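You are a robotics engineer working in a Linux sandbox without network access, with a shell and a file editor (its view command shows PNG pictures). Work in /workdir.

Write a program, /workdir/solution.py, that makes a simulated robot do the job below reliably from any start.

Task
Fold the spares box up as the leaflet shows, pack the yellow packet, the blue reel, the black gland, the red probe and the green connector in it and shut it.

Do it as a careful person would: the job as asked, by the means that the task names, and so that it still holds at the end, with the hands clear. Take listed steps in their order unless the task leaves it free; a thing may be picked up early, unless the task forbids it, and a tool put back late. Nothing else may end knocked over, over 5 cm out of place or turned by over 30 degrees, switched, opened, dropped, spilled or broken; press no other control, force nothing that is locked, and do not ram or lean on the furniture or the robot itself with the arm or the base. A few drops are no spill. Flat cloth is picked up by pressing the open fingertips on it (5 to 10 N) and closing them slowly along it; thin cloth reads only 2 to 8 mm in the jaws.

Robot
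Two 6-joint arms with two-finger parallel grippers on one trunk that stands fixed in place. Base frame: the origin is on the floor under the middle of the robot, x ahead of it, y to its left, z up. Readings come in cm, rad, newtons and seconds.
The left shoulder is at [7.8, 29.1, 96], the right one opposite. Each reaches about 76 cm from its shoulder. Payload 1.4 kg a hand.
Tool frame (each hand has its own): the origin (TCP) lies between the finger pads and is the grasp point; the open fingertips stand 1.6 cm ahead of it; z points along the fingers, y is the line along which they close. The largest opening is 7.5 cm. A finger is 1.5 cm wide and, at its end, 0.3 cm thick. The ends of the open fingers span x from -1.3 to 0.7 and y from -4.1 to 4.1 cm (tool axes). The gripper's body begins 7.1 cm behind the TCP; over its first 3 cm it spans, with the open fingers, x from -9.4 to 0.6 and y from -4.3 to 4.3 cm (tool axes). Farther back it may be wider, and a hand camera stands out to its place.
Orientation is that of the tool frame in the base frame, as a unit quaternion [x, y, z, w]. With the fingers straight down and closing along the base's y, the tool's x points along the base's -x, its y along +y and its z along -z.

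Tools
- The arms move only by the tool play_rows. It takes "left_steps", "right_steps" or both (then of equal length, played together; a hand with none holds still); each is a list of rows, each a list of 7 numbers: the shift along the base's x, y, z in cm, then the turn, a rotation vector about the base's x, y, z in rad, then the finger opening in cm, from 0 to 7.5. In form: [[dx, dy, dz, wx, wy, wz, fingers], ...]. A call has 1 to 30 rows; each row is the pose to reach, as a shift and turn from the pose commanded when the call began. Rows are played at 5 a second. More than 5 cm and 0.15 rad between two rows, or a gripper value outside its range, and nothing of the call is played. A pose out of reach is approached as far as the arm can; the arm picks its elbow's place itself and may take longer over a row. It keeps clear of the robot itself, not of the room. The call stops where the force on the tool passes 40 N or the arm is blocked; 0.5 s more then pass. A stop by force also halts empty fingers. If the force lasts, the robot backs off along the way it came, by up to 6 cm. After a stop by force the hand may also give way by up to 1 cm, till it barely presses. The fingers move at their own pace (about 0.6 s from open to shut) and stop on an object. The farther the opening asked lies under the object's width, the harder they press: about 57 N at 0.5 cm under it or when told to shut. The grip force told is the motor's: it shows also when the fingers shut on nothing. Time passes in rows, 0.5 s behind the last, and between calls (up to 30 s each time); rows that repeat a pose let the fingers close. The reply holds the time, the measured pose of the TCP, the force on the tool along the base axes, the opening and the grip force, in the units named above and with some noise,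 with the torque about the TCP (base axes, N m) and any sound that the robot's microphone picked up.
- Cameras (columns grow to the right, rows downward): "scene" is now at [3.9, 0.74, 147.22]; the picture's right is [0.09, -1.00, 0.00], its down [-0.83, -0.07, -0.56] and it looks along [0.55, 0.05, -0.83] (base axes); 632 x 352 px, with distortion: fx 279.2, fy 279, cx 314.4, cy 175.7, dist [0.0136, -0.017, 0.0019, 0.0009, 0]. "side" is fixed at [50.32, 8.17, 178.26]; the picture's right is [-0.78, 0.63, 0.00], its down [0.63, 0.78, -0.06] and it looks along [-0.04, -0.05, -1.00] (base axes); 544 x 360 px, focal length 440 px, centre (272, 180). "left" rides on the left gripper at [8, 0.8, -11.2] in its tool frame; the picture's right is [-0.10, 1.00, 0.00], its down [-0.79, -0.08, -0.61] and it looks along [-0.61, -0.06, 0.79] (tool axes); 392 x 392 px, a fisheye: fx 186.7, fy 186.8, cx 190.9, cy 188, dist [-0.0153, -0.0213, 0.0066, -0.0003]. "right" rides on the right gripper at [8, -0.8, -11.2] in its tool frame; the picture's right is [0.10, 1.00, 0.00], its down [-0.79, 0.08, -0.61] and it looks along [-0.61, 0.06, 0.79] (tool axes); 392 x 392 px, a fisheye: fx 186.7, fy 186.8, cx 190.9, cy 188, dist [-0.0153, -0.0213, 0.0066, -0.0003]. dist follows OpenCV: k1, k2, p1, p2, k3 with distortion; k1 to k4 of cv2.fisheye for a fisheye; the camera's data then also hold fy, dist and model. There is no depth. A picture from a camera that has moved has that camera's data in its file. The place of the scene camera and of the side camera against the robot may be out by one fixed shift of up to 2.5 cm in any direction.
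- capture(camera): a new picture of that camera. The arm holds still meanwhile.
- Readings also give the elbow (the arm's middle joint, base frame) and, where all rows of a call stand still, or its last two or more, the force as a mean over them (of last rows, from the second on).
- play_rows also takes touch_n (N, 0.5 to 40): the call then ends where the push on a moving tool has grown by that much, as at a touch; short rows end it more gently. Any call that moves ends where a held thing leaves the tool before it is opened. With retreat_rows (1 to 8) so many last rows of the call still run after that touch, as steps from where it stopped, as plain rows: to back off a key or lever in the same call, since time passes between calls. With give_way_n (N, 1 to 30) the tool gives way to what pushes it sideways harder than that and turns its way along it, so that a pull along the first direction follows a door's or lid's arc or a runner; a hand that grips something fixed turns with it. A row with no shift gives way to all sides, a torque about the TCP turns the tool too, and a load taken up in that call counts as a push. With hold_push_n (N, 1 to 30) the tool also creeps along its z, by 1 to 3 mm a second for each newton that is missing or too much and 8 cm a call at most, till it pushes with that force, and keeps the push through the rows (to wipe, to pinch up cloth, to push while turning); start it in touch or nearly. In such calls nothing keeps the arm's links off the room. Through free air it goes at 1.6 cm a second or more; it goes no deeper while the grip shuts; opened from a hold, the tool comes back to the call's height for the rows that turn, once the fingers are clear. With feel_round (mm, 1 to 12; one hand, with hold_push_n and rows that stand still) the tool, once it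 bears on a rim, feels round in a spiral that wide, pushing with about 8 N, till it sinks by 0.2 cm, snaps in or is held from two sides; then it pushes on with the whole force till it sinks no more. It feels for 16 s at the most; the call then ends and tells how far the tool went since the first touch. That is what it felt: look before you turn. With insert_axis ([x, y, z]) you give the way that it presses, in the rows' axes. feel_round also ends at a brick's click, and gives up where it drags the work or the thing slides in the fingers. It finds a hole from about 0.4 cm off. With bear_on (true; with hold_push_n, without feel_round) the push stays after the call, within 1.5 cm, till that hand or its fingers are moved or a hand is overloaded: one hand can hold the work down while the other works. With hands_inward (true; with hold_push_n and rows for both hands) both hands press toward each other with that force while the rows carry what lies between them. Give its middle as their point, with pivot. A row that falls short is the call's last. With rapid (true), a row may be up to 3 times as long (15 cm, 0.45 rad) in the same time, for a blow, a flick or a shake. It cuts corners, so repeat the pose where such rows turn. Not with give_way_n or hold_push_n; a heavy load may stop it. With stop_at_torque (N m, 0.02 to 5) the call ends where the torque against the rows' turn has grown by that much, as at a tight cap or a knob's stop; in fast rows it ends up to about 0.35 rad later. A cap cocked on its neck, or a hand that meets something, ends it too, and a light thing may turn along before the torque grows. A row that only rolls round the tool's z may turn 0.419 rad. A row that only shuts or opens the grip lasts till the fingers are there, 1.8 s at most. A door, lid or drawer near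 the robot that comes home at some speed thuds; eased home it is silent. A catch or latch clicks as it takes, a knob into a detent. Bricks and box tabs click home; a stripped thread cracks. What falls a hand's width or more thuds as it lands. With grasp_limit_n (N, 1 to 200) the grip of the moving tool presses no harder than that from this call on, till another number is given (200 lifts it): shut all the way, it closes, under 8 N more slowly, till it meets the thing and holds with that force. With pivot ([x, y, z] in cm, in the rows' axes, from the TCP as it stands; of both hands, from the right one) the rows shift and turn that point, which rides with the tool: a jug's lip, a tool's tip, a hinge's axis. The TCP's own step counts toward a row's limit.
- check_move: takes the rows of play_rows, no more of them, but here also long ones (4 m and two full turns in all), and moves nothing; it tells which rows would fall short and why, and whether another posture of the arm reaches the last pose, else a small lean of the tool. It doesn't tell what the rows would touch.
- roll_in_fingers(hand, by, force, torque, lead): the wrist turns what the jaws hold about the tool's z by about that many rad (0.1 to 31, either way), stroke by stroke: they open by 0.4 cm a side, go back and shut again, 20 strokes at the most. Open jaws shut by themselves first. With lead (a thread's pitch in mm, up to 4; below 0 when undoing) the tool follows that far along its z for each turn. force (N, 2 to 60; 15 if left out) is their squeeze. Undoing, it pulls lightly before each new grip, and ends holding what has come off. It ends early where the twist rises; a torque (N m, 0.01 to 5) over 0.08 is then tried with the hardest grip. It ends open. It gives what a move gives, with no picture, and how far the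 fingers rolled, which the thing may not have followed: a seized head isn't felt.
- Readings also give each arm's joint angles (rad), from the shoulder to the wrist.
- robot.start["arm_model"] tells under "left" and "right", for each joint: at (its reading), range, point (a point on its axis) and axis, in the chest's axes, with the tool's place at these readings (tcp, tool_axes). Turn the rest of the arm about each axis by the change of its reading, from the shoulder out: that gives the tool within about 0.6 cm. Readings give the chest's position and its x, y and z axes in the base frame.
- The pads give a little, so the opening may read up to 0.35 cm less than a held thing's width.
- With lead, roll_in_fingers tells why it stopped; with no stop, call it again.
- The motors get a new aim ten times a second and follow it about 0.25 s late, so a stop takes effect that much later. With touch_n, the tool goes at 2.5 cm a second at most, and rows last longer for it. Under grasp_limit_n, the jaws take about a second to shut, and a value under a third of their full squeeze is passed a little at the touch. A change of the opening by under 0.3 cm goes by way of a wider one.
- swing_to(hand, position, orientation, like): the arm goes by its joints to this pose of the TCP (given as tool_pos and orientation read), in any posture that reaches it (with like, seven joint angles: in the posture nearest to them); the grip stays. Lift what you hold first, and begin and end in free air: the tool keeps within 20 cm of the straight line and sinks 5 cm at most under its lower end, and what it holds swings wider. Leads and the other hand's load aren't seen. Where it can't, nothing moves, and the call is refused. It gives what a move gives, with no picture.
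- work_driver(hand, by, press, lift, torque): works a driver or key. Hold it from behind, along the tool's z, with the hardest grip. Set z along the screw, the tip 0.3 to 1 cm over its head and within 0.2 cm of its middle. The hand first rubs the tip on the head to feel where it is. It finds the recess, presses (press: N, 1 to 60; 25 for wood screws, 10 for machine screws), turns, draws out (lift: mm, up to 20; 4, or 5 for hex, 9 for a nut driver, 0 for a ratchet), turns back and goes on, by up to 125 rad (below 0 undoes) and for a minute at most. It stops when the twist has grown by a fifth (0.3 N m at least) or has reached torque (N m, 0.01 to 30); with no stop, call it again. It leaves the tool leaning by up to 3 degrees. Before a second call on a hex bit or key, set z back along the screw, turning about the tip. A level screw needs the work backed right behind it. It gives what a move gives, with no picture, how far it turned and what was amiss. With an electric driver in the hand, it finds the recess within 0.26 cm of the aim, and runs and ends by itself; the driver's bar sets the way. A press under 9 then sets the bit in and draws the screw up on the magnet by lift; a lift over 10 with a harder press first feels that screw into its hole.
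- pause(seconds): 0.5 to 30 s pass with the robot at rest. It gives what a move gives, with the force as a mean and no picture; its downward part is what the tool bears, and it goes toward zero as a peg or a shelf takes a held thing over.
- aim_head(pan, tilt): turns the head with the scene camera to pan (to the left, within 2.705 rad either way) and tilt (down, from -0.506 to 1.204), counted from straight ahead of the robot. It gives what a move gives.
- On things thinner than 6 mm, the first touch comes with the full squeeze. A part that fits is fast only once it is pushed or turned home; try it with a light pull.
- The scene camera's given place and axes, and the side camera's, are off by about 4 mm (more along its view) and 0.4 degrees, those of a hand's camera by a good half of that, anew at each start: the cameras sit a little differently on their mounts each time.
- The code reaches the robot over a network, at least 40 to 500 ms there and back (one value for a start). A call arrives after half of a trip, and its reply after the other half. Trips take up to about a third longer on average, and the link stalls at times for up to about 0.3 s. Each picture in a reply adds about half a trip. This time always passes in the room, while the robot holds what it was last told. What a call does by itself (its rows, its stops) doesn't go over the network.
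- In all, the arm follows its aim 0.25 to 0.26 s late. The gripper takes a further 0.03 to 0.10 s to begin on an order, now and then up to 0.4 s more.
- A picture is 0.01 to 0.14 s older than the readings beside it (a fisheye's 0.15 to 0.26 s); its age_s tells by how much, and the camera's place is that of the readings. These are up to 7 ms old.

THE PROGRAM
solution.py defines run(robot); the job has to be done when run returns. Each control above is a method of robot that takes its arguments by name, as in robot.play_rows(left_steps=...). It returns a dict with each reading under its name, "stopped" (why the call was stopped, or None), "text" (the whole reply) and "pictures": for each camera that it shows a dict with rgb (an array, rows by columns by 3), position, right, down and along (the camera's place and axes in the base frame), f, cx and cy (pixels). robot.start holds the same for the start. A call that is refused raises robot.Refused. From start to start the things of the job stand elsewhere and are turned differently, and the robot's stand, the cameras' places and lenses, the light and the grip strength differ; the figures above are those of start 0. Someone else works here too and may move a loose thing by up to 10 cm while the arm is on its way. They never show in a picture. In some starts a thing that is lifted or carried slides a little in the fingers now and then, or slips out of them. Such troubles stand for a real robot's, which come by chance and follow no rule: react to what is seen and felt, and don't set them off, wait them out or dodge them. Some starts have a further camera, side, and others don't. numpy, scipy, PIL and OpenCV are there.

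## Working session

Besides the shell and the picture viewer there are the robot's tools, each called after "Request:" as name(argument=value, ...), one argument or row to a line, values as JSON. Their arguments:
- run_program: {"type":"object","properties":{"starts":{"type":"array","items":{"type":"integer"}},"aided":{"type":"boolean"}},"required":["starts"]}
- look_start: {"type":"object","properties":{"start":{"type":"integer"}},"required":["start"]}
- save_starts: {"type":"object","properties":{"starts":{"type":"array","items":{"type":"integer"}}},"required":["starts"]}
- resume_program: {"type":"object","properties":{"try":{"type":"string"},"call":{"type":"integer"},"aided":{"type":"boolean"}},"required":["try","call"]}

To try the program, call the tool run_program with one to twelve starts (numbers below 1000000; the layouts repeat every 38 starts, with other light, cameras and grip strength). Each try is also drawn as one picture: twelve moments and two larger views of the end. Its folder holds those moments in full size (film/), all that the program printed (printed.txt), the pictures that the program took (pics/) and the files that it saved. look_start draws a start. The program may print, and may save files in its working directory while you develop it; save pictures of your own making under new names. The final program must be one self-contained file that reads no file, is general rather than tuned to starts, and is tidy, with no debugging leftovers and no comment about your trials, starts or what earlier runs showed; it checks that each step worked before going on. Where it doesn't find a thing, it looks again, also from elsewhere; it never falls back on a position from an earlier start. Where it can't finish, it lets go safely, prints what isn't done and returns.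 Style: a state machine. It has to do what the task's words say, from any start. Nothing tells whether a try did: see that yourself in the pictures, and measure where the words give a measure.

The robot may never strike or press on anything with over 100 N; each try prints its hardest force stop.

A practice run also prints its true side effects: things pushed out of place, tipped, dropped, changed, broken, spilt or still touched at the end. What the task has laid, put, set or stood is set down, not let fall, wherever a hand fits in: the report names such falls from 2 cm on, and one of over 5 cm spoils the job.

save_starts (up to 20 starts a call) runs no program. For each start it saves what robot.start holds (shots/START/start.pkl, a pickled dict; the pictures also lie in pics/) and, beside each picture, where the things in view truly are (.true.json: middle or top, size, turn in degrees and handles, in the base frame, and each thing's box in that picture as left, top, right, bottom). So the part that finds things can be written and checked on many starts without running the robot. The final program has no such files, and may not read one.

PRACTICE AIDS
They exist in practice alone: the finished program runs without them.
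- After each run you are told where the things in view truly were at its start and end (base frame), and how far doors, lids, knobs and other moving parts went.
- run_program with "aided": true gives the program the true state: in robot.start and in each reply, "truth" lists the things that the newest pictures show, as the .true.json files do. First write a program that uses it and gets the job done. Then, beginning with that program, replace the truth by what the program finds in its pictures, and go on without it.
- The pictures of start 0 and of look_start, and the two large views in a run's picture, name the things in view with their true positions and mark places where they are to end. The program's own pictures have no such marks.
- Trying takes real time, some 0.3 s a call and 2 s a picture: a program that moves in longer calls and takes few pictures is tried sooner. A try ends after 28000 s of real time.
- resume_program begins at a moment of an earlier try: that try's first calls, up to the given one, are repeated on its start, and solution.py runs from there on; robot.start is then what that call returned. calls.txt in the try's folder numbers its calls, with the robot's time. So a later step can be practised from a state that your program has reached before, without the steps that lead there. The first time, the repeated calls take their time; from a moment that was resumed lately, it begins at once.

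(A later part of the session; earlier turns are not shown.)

```bash
cd /workdir && cat p/8_job*
```

```text
# ------------------------------------------------------------------ the job

class State(Enum):
    SURVEY = 'finding the box and the parts'
    CLEAR = 'making room for the box'
    SIDES = 'folding up the sides'
    EARS = 'folding in the ears'
    FRONT = 'rolling over the front wall'
    WINGS = 'folding in the wings and the flap'
    LID = 'raising the lid'
    PACK = 'packing the parts'
    SHUT = 'shutting the box'
    DONE = 'done'
    RECOVER = 'backing off'
    GIVE_UP = 'giving up'


# The angles at which the hinges should come to rest while the box stands open.
OPEN = ({name: 86 if 'side' in name else 101 if 'wing' in name else 92 for name in HINGES} |
        {'front wall': 90, 'wall top': 84, 'inner wall': 96, 'back wall': 38, 'lid': 10, 'flap': 60})
# Spots round the flat blank that the fingers need as well.
FINGER_ROOM = np.vstack([lattice((-5, 0, 5), (-21,), (0,)), lattice((-15.8, 15.8), (-5, -2, 2, 5), (0,)),
                         lattice((-14.3, 14.3), (18, 21, 23), (0,)), lattice((-3, 0, 3), (31.8,), (0,))])


def wished(*names):
    return {name: OPEN[name] for name in names}


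def corners(part, place):
    half = vec(*part.size) / 2
    return apply(place, part.body * (1, 1, 0) if part.round else lattice((-half[0], 0, half[0]), (-half[1], half[1]), (0,)))


class Job:
    """A state machine. Each state's handler does one thing, looks at the result and names the next state."""

    def __init__(self, robot):
        self.rig = Rig(robot)
        self.bench = Bench(self.rig)
        self.hands = None
        self.tries = Counter()
        self.unpacked = list(PARTS)
        self.state = self.step = State.SURVEY   # the step is the last state that was part of the job proper
        self.trouble = None

    def run(self):
        while self.state is not State.DONE:
            if self.state not in (State.RECOVER, State.GIVE_UP):
                self.step = self.state
            try:
                self.state = getattr(self, self.state.name.lower())()
            except Stopped:
                self.state = State.RECOVER
            except Stuck as trouble:
                self.state, self.trouble = State.GIVE_UP, trouble

    def may(self, what, limit):
        """Counts a try and tells whether it is within the limit."""
        self.tries[what] += 1
        return self.tries[what] <= limit

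    def must(self, what, limit):
        if not self.may(what, limit):
            raise Stuck(f'{what} failed')

    @property
    def angles(self):
        return self.bench.box.angles

    @property
    def lid_slope(self):
        return self.angles['back wall'] + self.angles['lid']

    def free_hands(self):
        """Lifts both hands off the work and sets down what they carry where it came from."""
        self.tries['blocked'] += 1
        arms, again = self.rig.arms[::(-1) ** self.tries['blocked']], self.tries['blocked'] > 1
        if not again and (holder := next((arm for arm in arms if arm.pressing), None)):
            # The box has to be held down while the other hand comes off it.
            arms = holder.other, holder
            holder.follow(holder.pressing, step=1)
        for arm in arms:
            if not arm.load and not arm.pressing:
                arm.grip(WIDE if self.step in (State.EARS, State.FRONT) else min(WIDE, arm.gap + 1.5), hold=2)
            arm.rise(4 * again * unit((arm.chain.shoulder - arm.reading()[:3, 3]) * (1, 1, 0)))
        for arm in self.rig.arms:
            if arm.load:
                self.hands.put(arm, arm.load)

    def recover(self):
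        """Frees the hands after a move was cut short, and looks at what has come of it."""
        self.must('backing off', 40)
        self.free_hands()
        if self.step is not State.SURVEY:
            self.bench.look()
        self.tries['blocked'] = 0
        return self.step

    def give_up(self):
        steps = list(State)
        undone = [state.value for state in steps[steps.index(self.step):steps.index(State.DONE)]]
        print(f'Stopped because {self.trouble}. Not done: {", ".join(undone)}.')
        if self.unpacked:
            print(f'Not packed: {", ".join(part.name for part in self.unpacked)}.')
        for _ in range(3):
            with suppress(Stopped):
                self.free_hands()
                self.bench.overview()
                break
        return State.DONE

    def survey(self):
        bench = self.bench
        self.must('the calibration', 4)
        if not bench.calibrate(bench.find_blank()):
            return State.SURVEY
        self.hands = Hands(bench)
        bench.map_table(bench.overview())
        bench.find_parts(PARTS)
        bench.map_table(bench.overview())
        return State.CLEAR

    def work_pose(self, sides=False, near=False):
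        """Where the box is best worked on, at its sides or elsewhere; near is for work that needs table under
        its near edge."""
        bench, sense = self.bench, self.hands.sense
        x, y, yaw = (38.5, 5, 8) if sides else (40, 0, 0)
        return table_pose(max(min(x, bench.leaflet - (20 if sides else 17.5)), bench.front_edge + (10 if near else 6)),
                          min(y * sense, bench.left_edge - 29 + 9 * sense), 90 + (90 + yaw) * sense)

    def bring(self, sides=False, near=False):
        goal = self.work_pose(sides, near)
        for _ in range(3):
            change = difference(self.bench.box.pose, goal)
            if abs(change[0]) < 1.6 and abs(change[1]) < 2.5 and abs(change[5]) < 0.07:
                return
            with self.bench.working({}):
                self.hands.drag(goal)

    def arms_for(self, part):
        return sorted(self.rig.arms, key=lambda arm: norm(self.bench.places[part][:3, 3] - arm.chain.shoulder))

    def free_spots(self, part, arm, busy, relay):
        """Spots on the table for a part, the best first: clear of the busy points, uncrowded and in easy reach.
        A relay spot lies between the two arms, on the blank too while that is flat."""
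        spots, room = PLAN[::3, ::3].reshape(-1, 3), self.bench.room[::3, ::3].ravel()
        others = [self.bench.places[other][:3, 3] for other in self.unpacked if other is not part]
        room = np.minimum(room, cdist(spots, np.reshape(others, (-1, 3))).min(1, initial=99) - 3.5)
        distance = norm((spots - arm.chain.shoulder)[:, :2])
        leeway = np.full(len(spots), 99) if relay and self.step is State.CLEAR else busy.query(spots[:, :2])[0]
        leeway = leeway - part.size[0] / 2
        cost = (np.maximum(0, 4 - leeway) + 1.5 * np.maximum(0, 6 - room) + 0.3 * np.maximum(0, np.abs(distance - 38) - 10) +
                0.05 * norm(spots - (vec(40, 0, TABLE) if relay else self.bench.places[part][:3, 3])) * (1 + 5 * relay))
        usable = (room > 3.5) & (leeway > 1.7) & (distance < 56)
        return spots[usable][np.argsort(cost[usable])[:120]]

    def set_aside(self, part, busy):
        """Moves a part to a free spot from which it can be packed, or else to where the other hand can take it on."""
        bench, hands, place = self.bench, self.hands, self.bench.places[part]
        around, grips = {'obstacles': bench.box.surface()}, {}
        headings = [heading for heading in range(0, 360, 15) if part.size[0] < 6 or abs(sind(heading)) < 0.8]
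        options = sorted(product(headings, (10, 25, -8, 38, 45, 50)),
                         key=lambda o: abs(o[1] - 8) + (not part.round) * (45 * abs(sind(2 * o[0])) + 20 * abs(sind(o[0]))))
        for arm in self.arms_for(part):
            grips[arm] = arm.choose(partial(hands.grasp, part, place), options, 1, **around)
        for relay, (arm, (grip, margin)) in product((False, True), grips.items()):
            spots, taker = self.free_spots(part, arm, busy, relay), arm.other if relay else arm
            for spot, skew in product(spots[:len(spots) * (margin > 0.1)], (0, 35, -35, 70, -70, 100, -100)):
                goal = table_pose(*spot[:2], bearing(spot - arm.chain.shoulder) - grip[0] + skew)
                goal[2, 3] += CARD * (norm(around['obstacles'] - spot).min() < 2)
                ways = hands.grasp(part, goal, *grip)
                if arm.margin(ways, **around) > min(margin, 1.2) - 0.1 and self.can_take(taker, part, goal, relay):
                    if hands.pick(arm, part, grip) and hands.put(arm, ways[1]):
                        bench.places[part] = goal
                    bench.find_parts(self.unpacked)
                    return
        raise Stuck(f'the {part.name} is out of reach')

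    def can_take(self, arm, part, place, only_take):
        if only_take:
            return any(arm.margin(self.hands.grasp(part, place, heading, 25)) > 1.5 for heading in (0, 180))
        return self.packing(arm, part, place, 1.4) is not None

    def packing(self, arm, part, place, needed):
        """The grip with which the arm can take a part from that place to its slot, and its pose there; or None."""
        hands = self.hands
        box = self.bench.box if self.step is State.PACK else Box(self.work_pose(near=True), OPEN)
        slot = apply(box.pose, (part.slot[0] * hands.sense, part.slot[1], CARD))
        azimuth = bearing(-hands.own_end(arm) if part.round else -hands.sense * X)

        def goal(heading):
            return pose(box.pose[:3, :3] @ turn(Z, azimuth - heading), slot)

        def plan(*grip):
            return hands.grasp(part, place, *grip) + hands.grasp(part, goal(grip[0]), *grip)

        options = [(heading, tilt) for tilt in (18, 8, 28, 36) for heading in range(0, 360, 45 if part.round else 180)]
        grip, margin = arm.choose(plan, options, 1.4, obstacles=box.surface())
        return (grip, goal(grip[0])) if margin >= needed else None

    def clear(self):
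        """Sets aside each part that lies where the box will go, or that could not be packed from where it lies."""
        bench = self.bench
        blank = Box(np.eye(4)).surface()
        goals = [self.work_pose(sides, near) for sides in (True, False) for near in (True, False)]
        path = [blend(bench.box.pose, goal, share) for goal in goals[:2] for share in np.linspace(0, 1, 6)]
        busy = cKDTree(np.vstack([apply(T, blank) for T in path + goals] + [apply(T, FINGER_ROOM) for T in goals])[:, :2])
        for part in PARTS:
            place = bench.places[part]
            in_the_way = busy.query(corners(part, place)[:, :2])[0].min() < 1.1
            if in_the_way or not any(self.packing(arm, part, place, 1) for arm in self.arms_for(part)):
                if self.may(f'setting aside the {part.name}', 5):
                    self.set_aside(part, busy)
                    return State.CLEAR
        bench.look()
        return State.SIDES

    def start_crease(self, arm, name, sides):
        """Gives a panel that lies too flat for a finger one more stroke. Tells whether it needed one."""
        angle = max(0, self.angles[name])
        if angle > (10.5 if name == 'wall top' else 15 if self.tries[f'creasing the {name}'] >= 4 else 20):
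            return False
        self.must(f'creasing the {name}', 22)
        self.bring(sides, near=PANELS[name].hinge[0] * self.hands.sense > 0)
        with self.bench.working({name: 13 if name == 'wall top' else angle + 18}):
            self.hands.pinch_up(arm, name, angle, self.tries[f'creasing the {name}'] - 1)
        return True

    def sides(self):
        hands, names = self.hands, ('left side', 'right side')[::int(self.hands.sense)]
        if any(self.start_crease(hands.front_arm, name, True) for name in ('wall top', *names)):
            return State.SIDES
        for name, arm in zip(names, (hands.front_arm, hands.lid_arm)):
            if self.angles[name] < 81 and self.may(f'folding the {name}', 3):
                self.bring(sides=True)
                with self.bench.working(wished(name) | {ear: -10 for ear in HINGES if PANELS[ear].parent == name}):
                    hands.hold_down(arm.other, 9.5 * hands.own_end(arm.other)[1])
                    hands.push_over(arm, name, 153, 18, 13 + 3 * self.tries[f'folding the {name}'])
                    arm.other.rise()
                return State.SIDES
            if self.angles[name] < 70:
                raise Stuck(f'the {name} does not stay up')
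        return State.EARS

    def ears(self):
        hands = self.hands
        for end, arm, y in (('back', hands.lid_arm, -10.5), ('front', hands.front_arm, 4.5)):
            names = [name for name in (f'left {end} ear', f'right {end} ear') if self.angles[name] < 76]
            if names:
                self.must(f'folding in the {end} ears', 4)
                self.bring()
                with self.bench.working(wished('left side', 'right side', *names) | {'wall top': 13}):
                    if end == 'front' and self.angles['wall top'] > 24 - 7 * (self.tries['folding in the front ears'] > 1):
                        hands.hold_down(arm, -15)
                        arm.rise()
                    hands.hold_down(arm.other, y)
                    for name in names:
                        hands.fold_ear(arm, name)
                    arm.other.rise()
                return State.EARS
        return State.FRONT

    def front(self):
        hands, locked = self.hands, wished('front wall', 'wall top', 'inner wall')
        if self.angles['front wall'] > 78 and self.angles['wall top'] + self.angles['inner wall'] > 160:
            if self.rig.clicks >= 2 or not self.may('pressing the wall top', 2):
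                return State.WINGS
            with self.bench.working(locked):
                hands.press_wall_top()
            return State.FRONT
        self.must('locking the front wall', 5)
        self.bring()
        self.rig.clicks = 0
        with self.bench.working(locked):
            hands.hold_down(hands.lid_arm, 4.5)
            hands.roll_front()
            hands.lock_front()
            hands.lid_arm.rise()
        return State.FRONT

    def wings(self):
        hands, names = self.hands, ('left wing', 'right wing', 'flap')
        if any(self.start_crease(hands.lid_arm, name, False) for name in names):
            return State.WINGS
        for name in names:
            # The wings have to drop into the box freely; the flap keeps its spring, which holds the lid shut.
            if self.angles[name] < (45 if name == 'flap' else 85):
                self.must(f'folding the {name}', 5)
                self.bring()
                with self.bench.working(wished(name)):
                    if name == 'flap':
                        hands.hold_down(hands.front_arm, 14.5)
                        hands.push_over(hands.lid_arm, name, 97 + 7 * self.tries['folding the flap'], 20)
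                    else:
                        hands.hold_down(hands.front_arm, 10.5, 22)
                        hands.push_over(hands.lid_arm, name, 165, 16, 9.5)
                    hands.front_arm.rise()
                return State.WINGS
        return State.LID

    def lid(self):
        hands = self.hands
        if self.lid_slope > (36 if self.tries['raising the lid'] < 4 else 20):
            return State.PACK
        self.must('raising the lid', 7)
        if self.lid_slope < 6:
            self.bring(near=True)
        self.rig.headroom = TABLE + 20
        low = self.lid_slope < 16
        with self.bench.working({'back wall': 20, 'lid': 5, 'flap': self.angles['flap']} if low else wished('back wall', 'lid')):
            hands.hold_down(hands.front_arm, -1, 38)
            if low:
                hands.lift_lid()
            else:
                hands.raise_lid()
            hands.front_arm.rise()
        return State.LID

    def inside(self, part, slack):
        """Whether a part lies in the box and, but for that slack, out of the way of the wings and the flap."""
        x, y, _ = apply(inverse(self.bench.box.pose), corners(part, self.bench.places[part])).T
        return np.abs(x).max() < 7.8 + slack and -5.3 - slack < y.min() and y.max() < 7 + slack

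    def pack(self):
        if not self.unpacked:
            return State.SHUT
        bench, hands, part = self.bench, self.hands, self.unpacked[0]
        self.must(f'packing the {part.name}', 7)
        for arm in self.arms_for(part):
            if plan := self.packing(arm, part, bench.places[part], 0.5):
                grip, goal = plan
                above, way = hands.grasp(part, goal, *grip)
                with bench.working({}):
                    laid = hands.pick(arm, part, grip) and hands.put(arm, way)
                    if laid:
                        bench.places[part] = goal
                        arm.go(replace(above, gap=None), above, hold=2)
                        bench.locate(part, arm)
                if not laid:
                    bench.find_parts(self.unpacked)
                if self.inside(part, 0 if self.tries[f'packing the {part.name}'] < 4 else 2):
                    self.unpacked.remove(part)
                return State.PACK
        self.set_aside(part, cKDTree(bench.box.surface()[:, :2]))
        return State.PACK

    def shut(self):
        if self.lid_slope > 171:
            return State.DONE
        if self.lid_slope <= 20:
            return State.LID
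        self.must('shutting the lid', 5)
        self.rig.headroom = TABLE + 22
        with self.bench.working({'back wall': 88, 'lid': 94, 'flap': 86}):
            self.hands.lower_lid()
            self.hands.tuck_flap()
            self.rig.pause(5)
        return State.SHUT


def run(robot):
    Job(robot).run()
```

```bash
cd /workdir && cat p/2_arm*
```

```text
# ------------------------------------------------------------------ arms

JOINT_LOW = vec(-2.583, -1.536, 0.035, -1.536, 0.035, -2.059)
JOINT_HIGH = vec(1.2, 2.059, 3.054, 1.536, 3.107, 2.059)
SERVO_STIFFNESS = vec(80, 80, 80, 10, 10, 10)                    # N m per rad
JOINT_FLEX = np.radians([0.15, 0.04, 0.06, 0.48, 0.48, 0.48])    # rad per N m, unseen by the motors
WIDE = 7.5
TIP = vec(0.15, 0, 1.58)


def lattice(xs, ys, zs):
    return np.array(list(product(xs, ys, zs)), float)


# The hand above its fingers, as centres of small balls in the tool frame.
HAND = np.vstack([lattice((-8.4, -6.4, -4.4, -2.4, -0.4), (-3.5, -1.2, 1.2, 3.5), (-8, -10)),
                  lattice((-6.4, -2.4), (-2, 2), (-12, -14.5, -17, -19.5)),
                  lattice((7.5, 9), (-1, 1), (-11, -13)), lattice((0, 2.5, 5), (0,), (-14,)),
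                  lattice((-5, -7), (0,), (-5.5,))])
HAND_AND_FINGERS = np.vstack([HAND, lattice((-0.3,), (0,), (1, -1, -3, -5)), lattice((-2.5,), (0,), (-2.5, -5))])


def finger_section(back):
    """The corners of the shut fingers that far behind their tips, from TIP."""
    half = np.interp(back, (0, 1.58, 3.58, 7.1), (0.3, 0.7, 1.3, 2.3))
    slant = np.interp(back, (0, 1.58, 4.1, 5.8, 7.1), (-0.4, -2, -4, -6, -9.5))
    return lattice((0.7, slant), (half, -half), (TIP[2] - back,)) - TIP


FINGERS = np.vstack([finger_section(back) for back in np.arange(0, 7.1, 0.2)])


@dataclass
class Way:
    """A waypoint: the true tool pose, the opening and the force to exert at a point of the tool."""
    pose: np.ndarray
    gap: float = None
    push: np.ndarray = field(default_factory=lambda: np.zeros(3))
    at: np.ndarray = field(default_factory=TIP.copy)

    @classmethod
    def to(cls, point, R, gap=None, push=(0, 0, 0), at=TIP):
        return cls(pose(R, point - R @ at), gap, np.array(push, float), at)

    def moved(self, shift, gap=None):
        """The same waypoint, shifted and without force."""
        return Way(pose(None, shift) @ self.pose, self.gap if gap is None else gap, at=self.at)

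    @property
    def point(self):
        return apply(self.pose, self.at)


class Chain:
    """The kinematics of one arm as its motors see it."""

    def __init__(self, model, side):
        moving = [0, 1, 3, 4, 5, 6]
        chest = pose(None, (0, 0, 96))
        u, _, vt = np.linalg.svd(np.array(model['tool_axes']).T)
        self.side = side
        self.shoulder = vec(6, 30 * side, 96)
        self.zero = np.array(model['at'])[moving]
        self.points = apply(chest, np.array(model['point'])[moving])
        self.axes = unit(np.array(model['axis'])[moving])
        self.tool = chest @ pose(u @ vt, model['tcp'])

    def forward(self, q):
        """The tool pose and each joint's place and axis."""
        T, points, axes = np.eye(4), [], []
        for point, axis, angle in zip(self.points, self.axes, q - self.zero):
            points.append(apply(T, point))
            axes.append(T[:3, :3] @ axis)
            R = rotation(axis * angle)
            T = T @ pose(R, point - R @ point)
        return T @ self.tool, np.array(points), np.array(axes)

    def backward(self, T):
        """The joint angles for tool poses, how much reach is left over, and where the wrist's two big joints are."""
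        x, y, z, p = (T[..., :3, k] for k in range(4))
        wrist = p - 16.63 * z - 4.4 * x - self.shoulder
        azimuth = np.arctan2(wrist[..., 1], wrist[..., 0])
        c, s = np.cos(azimuth), np.sin(azimuth)
        pitch = np.arctan2(-z[..., 2], z[..., 0] * c + z[..., 1] * s)
        pitch = np.where(pitch < -np.pi / 2, pitch + 2 * np.pi, pitch)
        out = np.hypot(wrist[..., 0], wrist[..., 1]) - 2 - 7.4 * np.cos(pitch)
        up = wrist[..., 2] + 7.4 * np.sin(pitch)
        upper, fore, span = 26.4, 25.22, np.hypot(out, up)
        bend = np.arccos(np.clip((span ** 2 - upper ** 2 - fore ** 2) / (2 * upper * fore), -1, 1))
        shoulder = np.pi / 2 - np.arctan2(up, out) - np.arctan2(fore * np.sin(bend), upper + fore * np.cos(bend))
        elbow = bend + 0.2402
        yaw = np.arcsin(np.clip(z[..., 1] * c - z[..., 0] * s, -1, 1))
        normal = np.stack([np.sin(pitch) * c, np.sin(pitch) * s, np.cos(pitch)], -1)
        roll = np.arctan2((y * normal).sum(-1), -(x * normal).sum(-1))
        q = np.stack([-self.side * azimuth, shoulder, elbow, pitch + np.pi / 2 - shoulder - elbow,
                      np.pi / 2 + self.side * yaw, -self.side * roll], -1)
        from_trunk = np.hypot(np.maximum(0, (out + 2) * c - 9), np.maximum(0, up + 8)) - 4.5
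        reach = np.min([upper + fore - span, from_trunk, 15 * np.minimum(q - JOINT_LOW, JOINT_HIGH - q).min(-1)], 0)
        return q, reach, self.shoulder + np.vstack([wrist, np.stack([(out + 2) * c, (out + 2) * s, up], -1)])

    def torques(self, q, loads):
        """The joint torques in N m from loads given as (link, point, force)."""
        _, points, axes = self.forward(q)
        return sum((axes * np.cross(point - points, force)).sum(1) * (np.arange(6) <= link)
                   for link, point, force in loads) / 100

    def flex(self, q, push, at):
        """How far the links bend under their weight and under a push of the tool."""
        T, points, _ = self.forward(q)
        return JOINT_FLEX * self.torques(q, [(1, points[1:3].mean(0), -14.7 * Z), (2, points[2:4].mean(0), -9.8 * Z),
                                             (3, points[4], -7.8 * Z), (5, apply(T, (-3, 0, -10)), -8.8 * Z),
                                             (5, apply(T, at), -push)])

    def displaced(self, T, q, change):
        return self.forward(q + change)[0] @ inverse(self.forward(q)[0]) @ T


class Arm:
    """One arm, moved in true poses: its calibration, its give and its friction are made up for here."""

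    # The likely size of its errors: six joint offsets, the camera's mount, the shoulder's place and tilt.
    ERRORS = np.r_[np.radians([1, 1, 1, 2.5, 2.5, 2.5]), 0.3, 0.3, 0.4, np.radians([0.3] * 3), [1.5] * 3,
                   np.radians([1, 1])]

    def __init__(self, rig, name, side):
        self.rig, self.name, self.side = rig, name, side
        self.chain = Chain(rig.readings['arm_model'][name], side)
        self.set_errors(np.zeros(len(self.ERRORS)))
        self.trim = np.zeros(6)
        self.command, self.opening = self.reading(), min(WIDE, self.gap)
        self.adrift = True      # the commanded pose is only roughly known
        self.other = None
        self.pressing = None    # the waypoint at which it holds the box down
        self.load = None        # while it carries a part: the waypoint at which it took it

    def set_errors(self, errors):
        shoulder = pose(None, self.chain.shoulder)
        self.offsets, self.mount = errors[:6], nudge(errors[6:12])
        self.base = shoulder @ nudge(np.r_[errors[12:], 0]) @ inverse(shoulder)

    def read(self, what):
        return self.rig.readings[f'{self.name}_{what}']

    @property
    def gap(self):
        return self.read('finger_gap')

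    def reading(self):
        return pose(Rotation.from_quat(self.read('orientation')).as_matrix(), self.read('tool_pos'))

    def pose(self, push=np.zeros(3), reading=None):
        """Where the tool truly is."""
        T = self.reading() if reading is None else reading
        q = self.chain.backward(T)[0]
        return self.base @ self.chain.displaced(T, q, self.offsets + self.chain.flex(q, push, TIP))

    def hides(self, eye, point):
        """Whether the hand is in the way from the eye to the point."""
        fingers = [lattice((0,), (side * (self.gap / 2 + 0.3),), (1, -0.5, -2, -3.5, -5)) for side in (1, -1)]
        rays = apply(self.pose(), np.vstack([HAND, *fingers])) - eye
        sight = unit(point - eye)
        return ((rays @ sight > 8) & (norm(np.cross(rays, sight)) < 1.5)).any()

    def joints(self, T):
        return self.chain.backward(inverse(self.base) @ T)[0]

    def aim(self, way):
        """The pose to command so that the tool comes to the waypoint and pushes as asked."""
        T, q = inverse(self.base) @ way.pose, self.joints(way.pose)
        load = self.chain.torques(q, [(5, apply(T, way.at), way.push)])
        change = self.trim - self.offsets - self.chain.flex(q, way.push, way.at) + load / SERVO_STIFFNESS
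        return self.chain.displaced(T, q, change)

    def eased(self, way):
        """The waypoint with no more force than the arm can exert there without being taken for blocked."""
        lag = norm(self.aim(way)[:3, 3] - self.aim(Way(way.pose))[:3, 3])
        return replace(way, push=way.push * min(1, 9 / max(lag, 1)))

    def margin(self, ways, obstacles=np.zeros((0, 3))):
        """The least room left by reach, joint ranges, the robot's body, the things around and the other arm."""
        poses = np.array([way.pose for way in ways])
        _, reach, wrist = self.chain.backward(inverse(self.base) @ poses)
        if reach.min() < -1:
            return reach.min()
        pushing = self.chain.backward(np.array([self.aim(way) for way in ways]))[1]
        hand, whole = (np.vstack([apply(T, points) for T in poses]) for points in (HAND, HAND_AND_FINGERS))
        other = self.other.pose()
        other_hand, other_wrist = apply(other, HAND_AND_FINGERS), self.other.chain.backward(other)[2]
        return min(reach.min(), pushing.min(), self.rig.clearance(hand).min() - 1.5,
                   self.rig.clearance(wrist).min() - 5.5, cdist(whole, other_hand).min() - 2.5,
                   cdist(wrist, other_hand).min() - 6.5, cdist(whole, other_wrist).min() - 6.5,
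                   cdist(hand, obstacles).min(initial=99) - 1.8, cdist(wrist, obstacles).min(initial=99) - 6)

    def choose(self, plan, options, enough=1.5, **around):
        """The first option whose waypoints leave enough room, or else the one that leaves most."""
        self.trim = np.zeros(6)
        best, most = None, -np.inf
        for option in options:
            margin = self.margin(plan(*option), **around)
            if margin > most:
                best, most = option, margin
            if most >= enough:
                break
        return best, most

    def plan(self, plan, options, enough=1.5):
        return plan(*self.choose(plan, options, enough)[0])

    def go(self, *ways, **options):
        return self.rig.move({self: ways}, **options)

    def follow(self, *ways, **options):
        """Goes through the waypoints, even if the card slips from between the fingers on the way."""
        for _ in range(5):
            reached = self.go(*ways, **options)
            if reached is None:
                break
            ways = ways[min(reached + 1, len(ways) - 1):]

    def grip(self, gap, **options):
        """Moves only the fingers."""
        return self.rig.move({self: [Way(None, gap)]}, **options)

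    def settle(self, way, limit=0.04):
        self.rig.settle({self: way}, limit)

    def press(self, way):
        """Sets the fingertips down at the waypoint and leaves them pushing."""
        self.travel(way.moved(8 * Z))
        self.settle(way.moved(0.8 * Z))
        self.follow(way.moved(-0.5 * Z), way, step=0.4, hold=1, grasp_limit_n=200)
        self.pressing = way

    def leave(self, *shifts, step=3):
        """Stops pressing and goes by these shifts from where it is."""
        self.trim, self.pressing = np.zeros(6), None
        self.follow(*map(Way(self.pose()).moved, shifts), step=step)

    def rise(self, shift=(0, 0, 0)):
        self.leave(0.8 * Z, 4 * Z - 4 * self.pose()[:3, 2] + shift)

    def resync(self):
        """Makes the commanded pose known again; for free air."""
        self.command = T = self.reading()
        try:
            self.rig.take(self.rig.robot.swing_to(
                hand=self.name, position=T[:3, 3].tolist(), like=self.read('joint angles'),
                orientation=Rotation.from_matrix(T[:3, :3]).as_quat().tolist()))
            self.adrift = False
        except self.rig.robot.Refused:
            pass

    def aloft(self, T, height):
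        """The pose lifted to the height, tilted as far as it takes to stay in reach, and drawn back from the shelf."""
        position = T[:3, 3] + Z * max(0, height - apply(T, TIP)[2])
        axis = np.cross(position - self.chain.shoulder, Z)
        poses = np.array([pose(turn(axis, angle) @ T[:3, :3], position) for angle in range(0, 42, 3)])
        _, reach, wrist = self.chain.backward(inverse(self.base) @ poses)
        best = np.argmax(np.minimum(np.minimum(reach, 1.2), self.rig.clearance(wrist).reshape(2, -1).min(0) - 5))
        points = np.vstack([apply(poses[best], HAND), wrist[best::len(poses)] + (4, 4, 0)])[:, :2]
        return pose(None, (X + Y) * min(0, (self.rig.shelf - points).max(1).min() - 2)) @ poses[best]

    def route(self, way, height):
        """Waypoints up, across by the joints and down to the goal."""
        self.trim = np.zeros(6)
        start, end = self.aloft(self.pose(), height), self.aloft(way.pose, height)
        first, last = self.joints(start), self.joints(end)
        shares = np.linspace(0, 1, int(np.abs(last - first).max() / 0.18) + 2)[1:-1]
        between = [self.aloft(self.base @ self.chain.forward(first + (last - first) * share)[0], height)
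                   for share in shares]
        return [Way(T) for T in (start, *between)] + [Way(end, way.gap), way]

    def travel(self, way, height=None):
        return self.rig.travel({self: way}, height)


class Rig:
    """The robot: its readings, its two arms and its cameras."""

    def __init__(self, robot):
        self.robot, self.readings = robot, dict(robot.start)
        self.arms = self.left, self.right = Arm(self, 'left', 1), Arm(self, 'right', -1)
        self.left.other, self.right.other = self.right, self.left
        self.head = np.eye(4)
        self.headroom = TABLE + 12      # fingertips at this height pass over all that is on the table
        self.horizon = [0], [np.inf]    # for each y, the x at which the leaflet stands
        self.shelf = vec(999, 999)      # the near corner of what stands beside the table
        self.clicks = 0

    def clearance(self, points):
        """How far these points keep from the robot's body, the table, the leaflet and the shelf."""
        x, y, z = points.T
        return np.min([np.maximum(x - 16, z - 89.5), z - TABLE, np.interp(y, *self.horizon) + 0.2 * (z - TABLE) + 1.5 - x,
                       (self.shelf - points[:, :2]).max(1)], 0)

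    def take(self, reply):
        self.readings.update(reply)
        self.clicks += reply.get('heard', '').count('click')
        return reply

    def pause(self, seconds):
        self.take(self.robot.pause(seconds=seconds))

    def view(self, arm=None):
        """A new picture from a hand's camera, or else from the head's."""
        camera = arm.name if arm else 'scene'
        view = View(self.take(self.robot.capture(camera=camera))['pictures'][camera], arm)
        view.pose = self.camera_pose(view)
        return view

    def camera_pose(self, view):
        if view.arm is None:
            return view.nominal @ self.head
        return view.arm.pose(reading=view.reading) @ view.arm.mount @ inverse(view.reading) @ view.nominal

    def travel(self, goals, height=None):
        routes = {}
        for arm, way in goals.items():
            routes[arm] = arm.route(way, height or self.headroom)
            if arm.adrift:
                arm.go(routes[arm][0], hold=1)
                arm.resync()
        slipped = self.move(routes, step=4)
        for arm, way in goals.items():
            if slipped is None and way.point[2] < TABLE + 16 and norm(apply(arm.pose(), way.at) - way.point) > 5:
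                raise Stopped('the hand did not get there')
        return slipped

    def settle(self, goals, limit):
        """Goes to waypoints and trims away what friction and unforeseen forces leave, by up to that many rad."""
        paths = {arm: [way] for arm, way in goals.items()}
        self.move(paths, hold=1)
        for _ in range(4):
            poses = {arm: arm.pose(way.push) for arm, way in goals.items()}
            if all(norm(apply(poses[arm], way.at) - way.point) < 0.15 and norm(difference(poses[arm], way.pose)[3:]) < 0.02
                   for arm, way in goals.items()):
                break
            for arm, way in goals.items():
                arm.trim = np.clip(arm.trim + 0.8 * (arm.joints(way.pose) - arm.joints(poses[arm])), -limit, limit)
            self.move(paths, hold=1)

    @staticmethod
    def rows(paths, first, step, ramp, hold):
        """Cuts paths, from that waypoint on, into rows short enough to be played.
        Each row has its waypoint's number and each arm's pose and opening."""
        rows, now = [], {arm: (arm.command, arm.opening) for arm in paths}
        for number in range(first, max(len(path) for path in paths.values())):
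            goal, count = {}, 1
            for arm, path in paths.items():
                way, (T, gap) = path[min(number, len(path) - 1)], now[arm]
                goal[arm] = (T if way.pose is None else arm.aim(way), gap if way.gap is None else way.gap)
                change = difference(T, goal[arm][0])
                count = max(count, norm(change[:3]) / step, norm(change[3:]) / 0.135,
                            ramp * abs(goal[arm][1] - gap) / 0.9)
            for share in np.linspace(0, 1, int(np.ceil(count)) + 1)[1:]:
                row = {}
                for arm in paths:
                    gap = now[arm][1] + (goal[arm][1] - now[arm][1]) * (share if ramp else 1)
                    last = rows[-1][1][arm][1] if rows else arm.opening
                    # A very small change of the opening would go by way of a wider one.
                    row[arm] = (blend(now[arm][0], goal[arm][0], share), last if abs(gap - last) < 0.33 else gap)
                rows.append((number, row))
            now = goal
        return rows + rows[-1:] * hold

    def play(self, rows, options):
        """Plays rows in one call and keeps track of what is commanded.
        Returns the waypoint at which the call ended early, or None."""
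        steps = {f'{arm.name}_steps': [[*difference(arm.command, row[arm][0]).tolist(), float(np.clip(row[arm][1], 0, WIDE))]
                                       for _, row in rows] for arm in rows[0][1]}
        reply = self.take(self.robot.play_rows(**steps, **options))
        short = {arm: text for key, text in reply.items() for arm in rows[0][1] if arm.name in key and 'reach' in key}
        ends = [int(number) for text in (reply['stopped'] or '', *short.values()) for number in re.findall(r'row (\d+)', text)]
        end = min(ends + [len(rows)]) - 1
        for arm, (T, gap) in rows[end][1].items():
            if arm in short:
                before = rows[end - 1][1][arm][0] if end else arm.command
                missing = float((re.findall(r'short by ([\d.]+) cm', short[arm]) or [0])[0])
                T, arm.adrift = blend(T, before, min(1, missing / (norm(difference(T, before)[:3]) + 0.01))), True
            arm.command, arm.opening = T, gap
        if reply['stopped']:
            for arm in self.arms:
                arm.command, arm.adrift = arm.reading(), True
        return rows[end][0] if short or reply['stopped'] else None

    def move(self, paths, step=3.0, hold=0, ramp=False, **options):
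        """Plays the arms' paths together, leaving out waypoints that are out of reach. Returns the number of the
        waypoint at which a held thing left the fingers, or None; raises Stopped when a hand ran into something."""
        rows = self.rows(paths, 0, step, ramp, hold)
        while rows:
            ended = self.play(rows[:30], options)
            if stop := self.readings['stopped']:
                if 'left the tool' not in stop:
                    raise Stopped(stop)
                for arm in self.arms:
                    if arm.pressing and arm not in paths:
                        arm.follow(arm.pressing, step=1)
                return ended
            rows = rows[30:] if ended is None else self.rows(paths, ended + 1, step, ramp, hold)
        return None
```

```bash
cd /workdir && cat p/3_box* p/4_see* 
```

```text
# ------------------------------------------------------------------ the box

@dataclass(frozen=True)
class Panel:
    """A part of the blank as it lies flat: the middle of its hinge, the way it extends and its outline."""
    name: str
    parent: str
    hinge: tuple
    out: tuple
    length: float
    outline: tuple


def panels():
    def across(name, parent, start, length, *half):
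        outline = half + tuple((-x, y) for x, y in reversed(half))
        return Panel(name, parent, (0, start, CARD / 2), (0, np.sign(start), 0), length, outline)

    def beside(name, parent, hinge, out, length, *outline):
        return Panel(f'{side} {name}', parent, (sx * hinge[0], hinge[1], CARD / 2), (sx * out[0], out[1], 0), length,
                     tuple((sx * x, y) for x, y in outline))

    yield across('base', None, -7.15, 0, (9.15, -7.15), (9.15, 7.15))
    yield across('front wall', 'base', -7.15, 5.13, (9.2, -12.28), (9.2, -7.15))
    yield across('wall top', 'front wall', -12.28, 5.57, (8.85, -12.93), (8.85, -12.28))
    yield across('inner wall', 'wall top', -12.93, 4.92, (3.3, -17.85), (3.6, -18.15), (6.6, -18.15), (6.9, -17.85),
                 (8.55, -17.85), (8.85, -12.93))
    yield across('back wall', 'base', 7.15, 5.12, (9.2, 7.15), (9.2, 12.27))
    yield across('lid', 'back wall', 12.27, 13.3, (8.68, 12.27), (8.68, 25.57))
    yield across('flap', 'lid', 25.57, 4.33, (8.15, 25.57), (7, 29.9))
    for side, sx in (('left', -1), ('right', 1)):
        yield beside('side', 'base', (9.15, 0), (1, 0), 5.1, (9.15, -6.83), (14.25, -6.83), (14.25, 6.83), (9.15, 6.83))
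        for end, sy in (('front', -1), ('back', 1)):
            yield beside(f'{end} ear', f'{side} side', (11.8, 6.83 * sy), (0, sy), 5.92, (9.6, 6.83 * sy),
                         (14.05, 6.83 * sy), (14.05, 10.95 * sy), (13.1, 12.75 * sy), (9.6, 12.75 * sy))
        yield beside('wing', 'lid', (8.68, 20.5), (1, 0), 4.27, (8.68, 13.15), (9.7, 13.35), (10.5, 13.9), (11.5, 15.1),
                     (12.95, 17.7), (12.95, 23.3), (8.68, 24.85))


PANELS = {panel.name: panel for panel in panels()}
HINGES = list(PANELS)[1:]


@dataclass
class Edges:
    """Points on the panels' outlines, each with the directions along the edge, out of the panel and off its face."""
    panel: np.ndarray
    point: np.ndarray
    along: np.ndarray
    outward: np.ndarray
    normal: np.ndarray
    cut: np.ndarray     # a free edge, not a hinge

    def __getitem__(self, which):
        return Edges(*(values[which] for values in vars(self).values()))


def flat_edges(spacing):
    rows = []
    for number, panel in enumerate(PANELS.values()):
        corners = np.array([(x, y, CARD / 2) for x, y in panel.outline])
        sense = np.sign(np.cross(corners, np.roll(corners, -1, 0))[:, 2].sum())
        for start, end in zip(corners, np.roll(corners, -1, 0)):
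            count, along = int(norm(end - start) / spacing), unit(end - start)
            outward = sense * np.cross(along, Z)
            for share in (np.arange(count) + 0.5) / max(count, 1):
                point = start + (end - start) * share
                beyond = tuple(point[:2] + 0.1 * outward[:2])
                cut = all(cv2.pointPolygonTest(np.float32(other.outline), beyond, False) < 0 for other in PANELS.values())
                rows.append((number, point, along, outward, Z, cut))
    return Edges(*map(np.array, zip(*rows)))


EDGES, FEW_EDGES = flat_edges(0.55), flat_edges(0.8)


def millimetres(points):
    """The cells of SHAPES that points of the flat blank fall in."""
    return np.clip((np.asarray(points)[..., :2] + (15.55, 21.05)) * 10, 0, (309, 519)).astype(np.int32)


SHAPES = np.array([cv2.fillPoly(np.zeros((520, 310), np.uint8), [millimetres(panel.outline)], 1)
                   for panel in PANELS.values()])
FACE_PANELS, *FACE_CELLS = np.nonzero(SHAPES[:, ::12, ::12])
FACE_POINTS = np.c_[1.2 * np.transpose(FACE_CELLS[::-1]) - (15.5, 21), np.zeros(len(FACE_PANELS))]


class Box:
    """Where the box stands and how far each hinge is folded."""

    def __init__(self, T, angles=None):
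        self.pose = T
        self.angles = dict.fromkeys(HINGES, 0.0) | (angles or {})
        self.panel_poses = self.unfold()

    def changed(self, T=None, angles=None):
        return Box(self.pose if T is None else T, self.angles | (angles or {}))

    def unfold(self):
        poses = {'base': self.pose}
        for name in HINGES:
            panel = PANELS[name]
            R = rotation(vec(panel.out[1], -panel.out[0], 0) * np.radians(self.angles[name]))
            poses[name] = poses[panel.parent] @ pose(R, panel.hinge - R @ panel.hinge)
        return np.array(list(poses.values()))

    def place(self, edges):
        """The flat blank's edges where they are now."""
        T = self.panel_poses[edges.panel]
        point, along, outward, normal = (np.einsum('nij,nj->ni', T[:, :3, :3], v)
                                         for v in (edges.point, edges.along, edges.outward, edges.normal))
        return Edges(edges.panel, point + T[:, :3, 3], along, outward, normal, edges.cut)

    def surface(self):
        """Points all over the panels."""
        T = self.panel_poses[np.r_[FACE_PANELS, FEW_EDGES.panel]]
        return np.einsum('nij,nj->ni', T[:, :3, :3], np.vstack([FACE_POINTS, FEW_EDGES.point])) + T[:, :3, 3]

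    def hides(self, edges, eye):
        """Which of these placed edges lie behind another panel."""
        R, origin = self.panel_poses[:, :3, :3], self.panel_poses[:, None, :3] @ (0, 0, CARD / 2, 1)
        eyes, points = (eye - origin) @ R, (edges.point - origin) @ R
        share = points[..., 2] / (points[..., 2] - eyes[..., 2] + 1e-9)
        panel, edge = np.nonzero((share > 0.004) & (share < 1) & (np.arange(len(R))[:, None] != edges.panel))
        x, y = millimetres(points[panel, edge] + (eyes[panel, 0] - points[panel, edge]) * share[panel, edge, None]).T
        return np.bincount(edge, SHAPES[panel, y, x], len(edges.point)) > 0

    def way(self, point, R, gap=None, push=(0, 0, 0), at=TIP):
        """A waypoint given in the box frame."""
        axes = self.pose[:3, :3]
        return Way.to(apply(self.pose, point), axes @ R, gap, axes @ push, at)


# ------------------------------------------------------------------ seeing

class View:
    """A picture with its camera. Colours are taken against the table's, which has no pinkness in any shade."""

    def __init__(self, picture, arm):
        u, _, vt = np.linalg.svd(np.array([picture['right'], picture['down'], picture['along']], float).T)
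        self.arm, self.reading = arm, arm.reading() if arm else None
        self.pose = self.nominal = pose(u @ vt, picture['position'])
        self.focal, self.centre = vec(picture['f'], picture.get('fy', picture['f'])), vec(picture['cx'], picture['cy'])
        self.fisheye, self.distortion = picture.get('model') == 'fisheye', picture.get('dist', np.zeros(5))
        self.rgb = cv2.GaussianBlur(picture['rgb'].astype(np.float32), (0, 0), 0.6)
        red, green, blue = np.log(cv2.blur(self.rgb, (5, 5)) + 1).transpose(2, 0, 1)
        greenness = (green - (red + blue) / 2) * (green > 4.4)
        table = greenness > min(0.1, np.percentile(greenness, 97) - 0.04)
        self.colour = self.rgb / np.median(self.rgb[table], 0)
        self.light = self.colour.mean(2)
        self.pink = self.colour @ np.float32([0.5, -1, 0.5])
        self.table = ((np.abs(self.pink) < 0.05 * self.light) & (self.light > 0.55) &
                      (np.abs(self.colour[..., 0] - self.colour[..., 2]) < 0.14 * self.light))
        hue = self.pink / (self.light + 0.05)
        self.cues = np.dstack([np.log(self.light + 0.05), hue, np.clip((hue - 0.05) / 0.025, -1, 1) * (self.light > 0.45)])

    def pixels(self, points):
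        """The picture coordinates of points in the camera's frame."""
        k, (x, y, z) = self.distortion, np.moveaxis(points, -1, 0)
        if self.fisheye:
            radius = np.hypot(x, y) + 1e-9
            angle = np.arctan2(radius, z)
            scale = angle * np.polyval([k[3], k[2], k[1], k[0], 1], np.minimum(angle ** 2, 2)) / radius
            x, y = x * scale, y * scale
        else:
            x, y = x / np.maximum(z, 1), y / np.maximum(z, 1)
            square = np.minimum(x * x + y * y, 3)
            scale = np.polyval([k[4], k[1], k[0], 1], square)
            x, y = (x * scale + 2 * k[2] * x * y + k[3] * (square + 2 * x * x),
                    y * scale + 2 * k[3] * x * y + k[2] * (square + 2 * y * y))
        return np.stack([x, y], -1) * self.focal + self.centre

    def project(self, points, T=None):
        T = self.pose if T is None else T
        return self.pixels((points - T[:3, 3]) @ T[:3, :3])

    @cached_property
    def from_above(self):
        return sample(self.colour, self.project(FINE_PLAN))


def sample(image, pixels):
    """The image's values at these picture coordinates, and zero outside it."""
    grid = np.float32(pixels - 0.5).reshape(-1, pixels.shape[-2], 2)
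    values = cv2.remap(image, grid, None, cv2.INTER_LINEAR, borderMode=cv2.BORDER_CONSTANT)
    return values.reshape(pixels.shape[:-1] + image.shape[2:])


def fill(view, edges, pixels):
    """The mask of the panels whose edges appear at these pixels."""
    mask, corners = np.zeros(view.light.shape, np.uint8), np.int32((pixels - 0.5) * 16)
    for number in range(len(PANELS)):
        cv2.fillPoly(mask, [corners[edges.panel == number]], 255, cv2.LINE_8, 4)
    return mask


def box_mask(view, box):
    return fill(view, EDGES, view.project(box.place(EDGES).point))


def crossings(view, edges):
    """The edges' pixels, and the directions in the picture that lead across them and off their panels."""
    pixels = view.project(edges.point)
    along = unit(view.project(edges.point + 0.05 * edges.along) - pixels)
    across = along[:, ::-1] * (1, -1)
    outward = view.project(edges.point + 0.05 * edges.outward) - pixels
    return pixels, across * np.sign((outward * across).sum(1))[:, None]


@dataclass
class Outline:
    """Where a picture shows the box against the table: the edges, and the lines they were found on."""
    view: View
    edges: Edges
    across: np.ndarray
    found: np.ndarray
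    expected: int

    def misfit(self, box, camera=None):
        pixels = self.view.project(box.place(self.edges).point, camera)
        return ((pixels - self.found) * self.across).sum(1)


def find_outline(view, box, reach):
    """Looks for the box's outline up to that many pixels from where it is expected."""
    edges = box.place(EDGES)
    pixels, across = crossings(view, edges)
    face = np.sign(((view.project(edges.point + 0.05 * edges.normal) - pixels) * across).sum(1))[:, None] * CARD / 2
    pixels = view.project(edges.point + face * edges.normal)
    line = pixels[:, None] + across[:, None] * vec(2, 3.5, 5)[:, None]
    free = (sample(box_mask(view, box), line).max(1) < 100) & (sample(view.light, line).min(1) > 0.5)
    edges, pixels, across = replace(EDGES, point=EDGES.point + face * Z)[free], pixels[free], across[free]
    if not free.any():
        return Outline(view, edges, across, pixels, 0)
    offsets = np.arange(-reach - 3, reach + 3.01, 0.25)
    line = pixels[:, None] + across[:, None] * offsets[:, None]
    pink, light, offsets = sample(view.pink, line), sample(view.light, line), offsets[12:-12]
    inner, outer = np.s_[:, :-24], np.s_[:, 24:]
    border = ((pink[inner] > 0.06 * light[inner]) & (light[inner] > 0.6) &
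              (np.abs(pink[outer]) < 0.04 * light[outer]) & (light[outer] > 0.55))
    step = border * np.maximum(pink[:, 8:-16] - pink[:, 16:-8], 0)
    best = (step * np.exp(-0.5 * (offsets / reach) ** 2)).argmax(1)
    peak = step[np.arange(len(best)), best]
    weight = np.maximum(step - peak[:, None] / 2, 0) * (np.abs(offsets - offsets[best][:, None]) < 2.1)
    found = pixels + across * ((weight @ offsets) / (weight.sum(1) + 1e-9))[:, None]
    good = (peak > 0.02) & (best > 0) & (best < len(offsets) - 1)
    return Outline(view, edges[good], across[good], found[good], int(free.sum()))


def slopes(function, x, scales):
    """A function's values and their derivatives."""
    values = function(x)
    steps = np.diag(scales * 1e-3)
    return values, np.array([(function(x + step) - values) / step.sum() for step in steps]).T


def improve(misfit, x, scales, tolerance, rounds=3):
    """Robust least squares for small parameters of about the given scales; misfits beyond the tolerance count less."""
    values, jacobian = slopes(misfit, x, scales)
    change = np.zeros(len(x))
    for left in range(rounds, 0, -1):
        weight = 1 / (1 + ((values + jacobian @ change) / (tolerance * left)) ** 2) / tolerance ** 2
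        change = -np.linalg.solve(jacobian.T @ (jacobian * weight[:, None]) + np.diag(scales ** -2),
                                  jacobian.T @ (weight * values) + x / scales ** 2)
    return x + change


PLAN_CELL = 0.5
PLAN = np.stack(np.broadcast_arrays(np.arange(5, 95, PLAN_CELL)[:, None], np.arange(-80, 75, PLAN_CELL), TABLE), -1)


def search_box(view, box, turns, within=np.inf):
    """The box moved to where its shape fits the picture best, tried at these turns."""
    pixels = view.project(PLAN)
    light, pink = sample(view.light, pixels), sample(view.pink, pixels)
    card = np.float32((pink > 0.06 * light) & (light > 1.1)) - np.float32((np.abs(pink) < 0.04 * light) & (light > 0.55))
    shape = np.float32(sample(box_mask(view, box), pixels) > 127)
    middle = (box.pose[:3, 3] - PLAN[0, 0])[1::-1] / PLAN_CELL
    half, best = 72, (-np.inf, box)
    card = np.pad(card, half)
    allowed = norm(PLAN - box.pose[:3, 3]) < within
    for angle in turns:
        warp = cv2.getRotationMatrix2D(tuple(middle), angle, 1)
        warp[:, 2] += half - middle
        inside = cv2.warpAffine(shape, warp, (2 * half + 1,) * 2)
        template = 3 * inside - 2 * cv2.dilate(inside, np.ones((9, 9)))
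        score = np.where(allowed, cv2.matchTemplate(card, template, cv2.TM_CCORR), -np.inf)
        if score.max() > best[0]:
            place = PLAN.reshape(-1, 3)[score.argmax()]
            best = score.max(), box.changed(pose(turn(Z, angle) @ box.pose[:3, :3], place))
    return best[1]


def fit_box(views, box, reaches=(9, 5, 3), hinges=()):
    """The box moved, and these hinges bent, until its outline fits the pictures; and the share of it that was found."""
    def changed(x):
        return box.changed(box.pose @ pose(turn(Z, x[2]), (x[0], x[1], 0)),
                           {name: box.angles[name] + change for name, change in zip(hinges, x[3:])})

    def misfit(x):
        """Each picture may lie a little aside, and its blur may widen the outline."""
        fitted = changed(x)
        return np.concatenate([outline.misfit(fitted) + outline.across @ slack[:2] + slack[2]
                               for outline, slack in zip(outlines, x[3 + len(hinges):].reshape(-1, 3))])

    scales = np.concatenate([(3, 3, 8), [4] * len(hinges), *((0.2 if view.arm else 0.06,) * 2 + (0.3,) for view in views)])
    x = np.zeros(len(scales))
    for reach in reaches:
        outlines = [find_outline(view, changed(x), reach * (1.5 if view.arm else 1)) for view in views]
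        x = improve(misfit, x, scales, max(0.8, reach / 4))
    return changed(x), (np.abs(misfit(x)) < 1.2).sum() / max(1, sum(outline.expected for outline in outlines))


def likeness(views, box):
    """How well the pictures show this box: its cut edges as steps or dark lines, card within and table without."""
    edges, total = box.place(FEW_EDGES), 0
    for view in views:
        pixels, ahead = view.project(np.array([edges.point, edges.point + 0.05 * edges.along]))
        across = unit(ahead - pixels)[:, ::-1] * (1, -1)
        line = pixels[:, None] + across[:, None] * vec(-2.2, -1, 0, 1, 2.2)[:, None]
        shade, hue, card = sample(view.cues, line).T
        covered = sample(fill(view, edges, pixels), line[:, ::4]).T / 127.5 - 1
        step = np.hypot((shade[3] - shade[1]) / 0.1, (hue[3] - hue[1]) / 0.04)
        strength = np.minimum(np.maximum(step, (shade[::4].min(0) - shade[2]) / 0.055), 3)
        seen = strength / (1 + strength) - 0.45
        seen = np.where(edges.cut, seen, 0.15 * np.maximum(seen, 0)) * ~box.hides(edges, view.pose[:3, 3])
        total += (seen + 0.5 * np.minimum(covered * card[::4], 0).sum(0)) @ (shade.max(0) > -0.95)
    return total


def folds(name):
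    """The angles that a hinge may have, with those of the hinges that are judged along with it."""
    if name == 'front wall':
        return [{name: wall, 'wall top': 0.46 * roll, 'inner wall': 0.54 * roll}
                for wall in np.linspace(0, 90, 13) for roll in range(12, 181, 7) if roll < 60 + 1.5 * wall]
    if name == 'back wall':
        return [{name: wall, 'lid': slope - wall}
                for wall in range(0, 89, 8) for slope in range(0, 186, 3) if -6 < slope - wall < min(100, 1.2 * wall + 15)]
    return [{name: angle} for angle in range(-20 if 'ear' in name else 0, 110, 4) if name not in ('inner wall', 'lid')]


def measure(views, box, hoped):
    """The box as the pictures show it and the share of its outline that fits, given how it was and the angles
    hoped for at the hinges that were worked on."""
    def best(boxes):
        return max(boxes, key=partial(likeness, views))

    guesses = [box, box.changed(None, hoped)][:1 + bool(hoped)]
    fits = [fit_box(views, guess) for guess in guesses]
    if max(share for _, share in fits) < 0.64:
        fits += [fit_box(views, search_box(views[0], guess, np.arange(-21, 22, 3), 11)) for guess in guesses]
    box = best(box for box, _ in fits)
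    for name in hoped:
        box = best([box, *(box.changed(None, angles) for angles in folds(name))])
    box, _ = fit_box(views, box, (4,))
    for step, name in product((4, 2), hoped):
        box = best(box.changed(None, {name: box.angles[name] + change}) for change in (0, -step, step))
    return fit_box(views, box, (3, 3), [name for name in hoped if box.angles[name] < 45])
```

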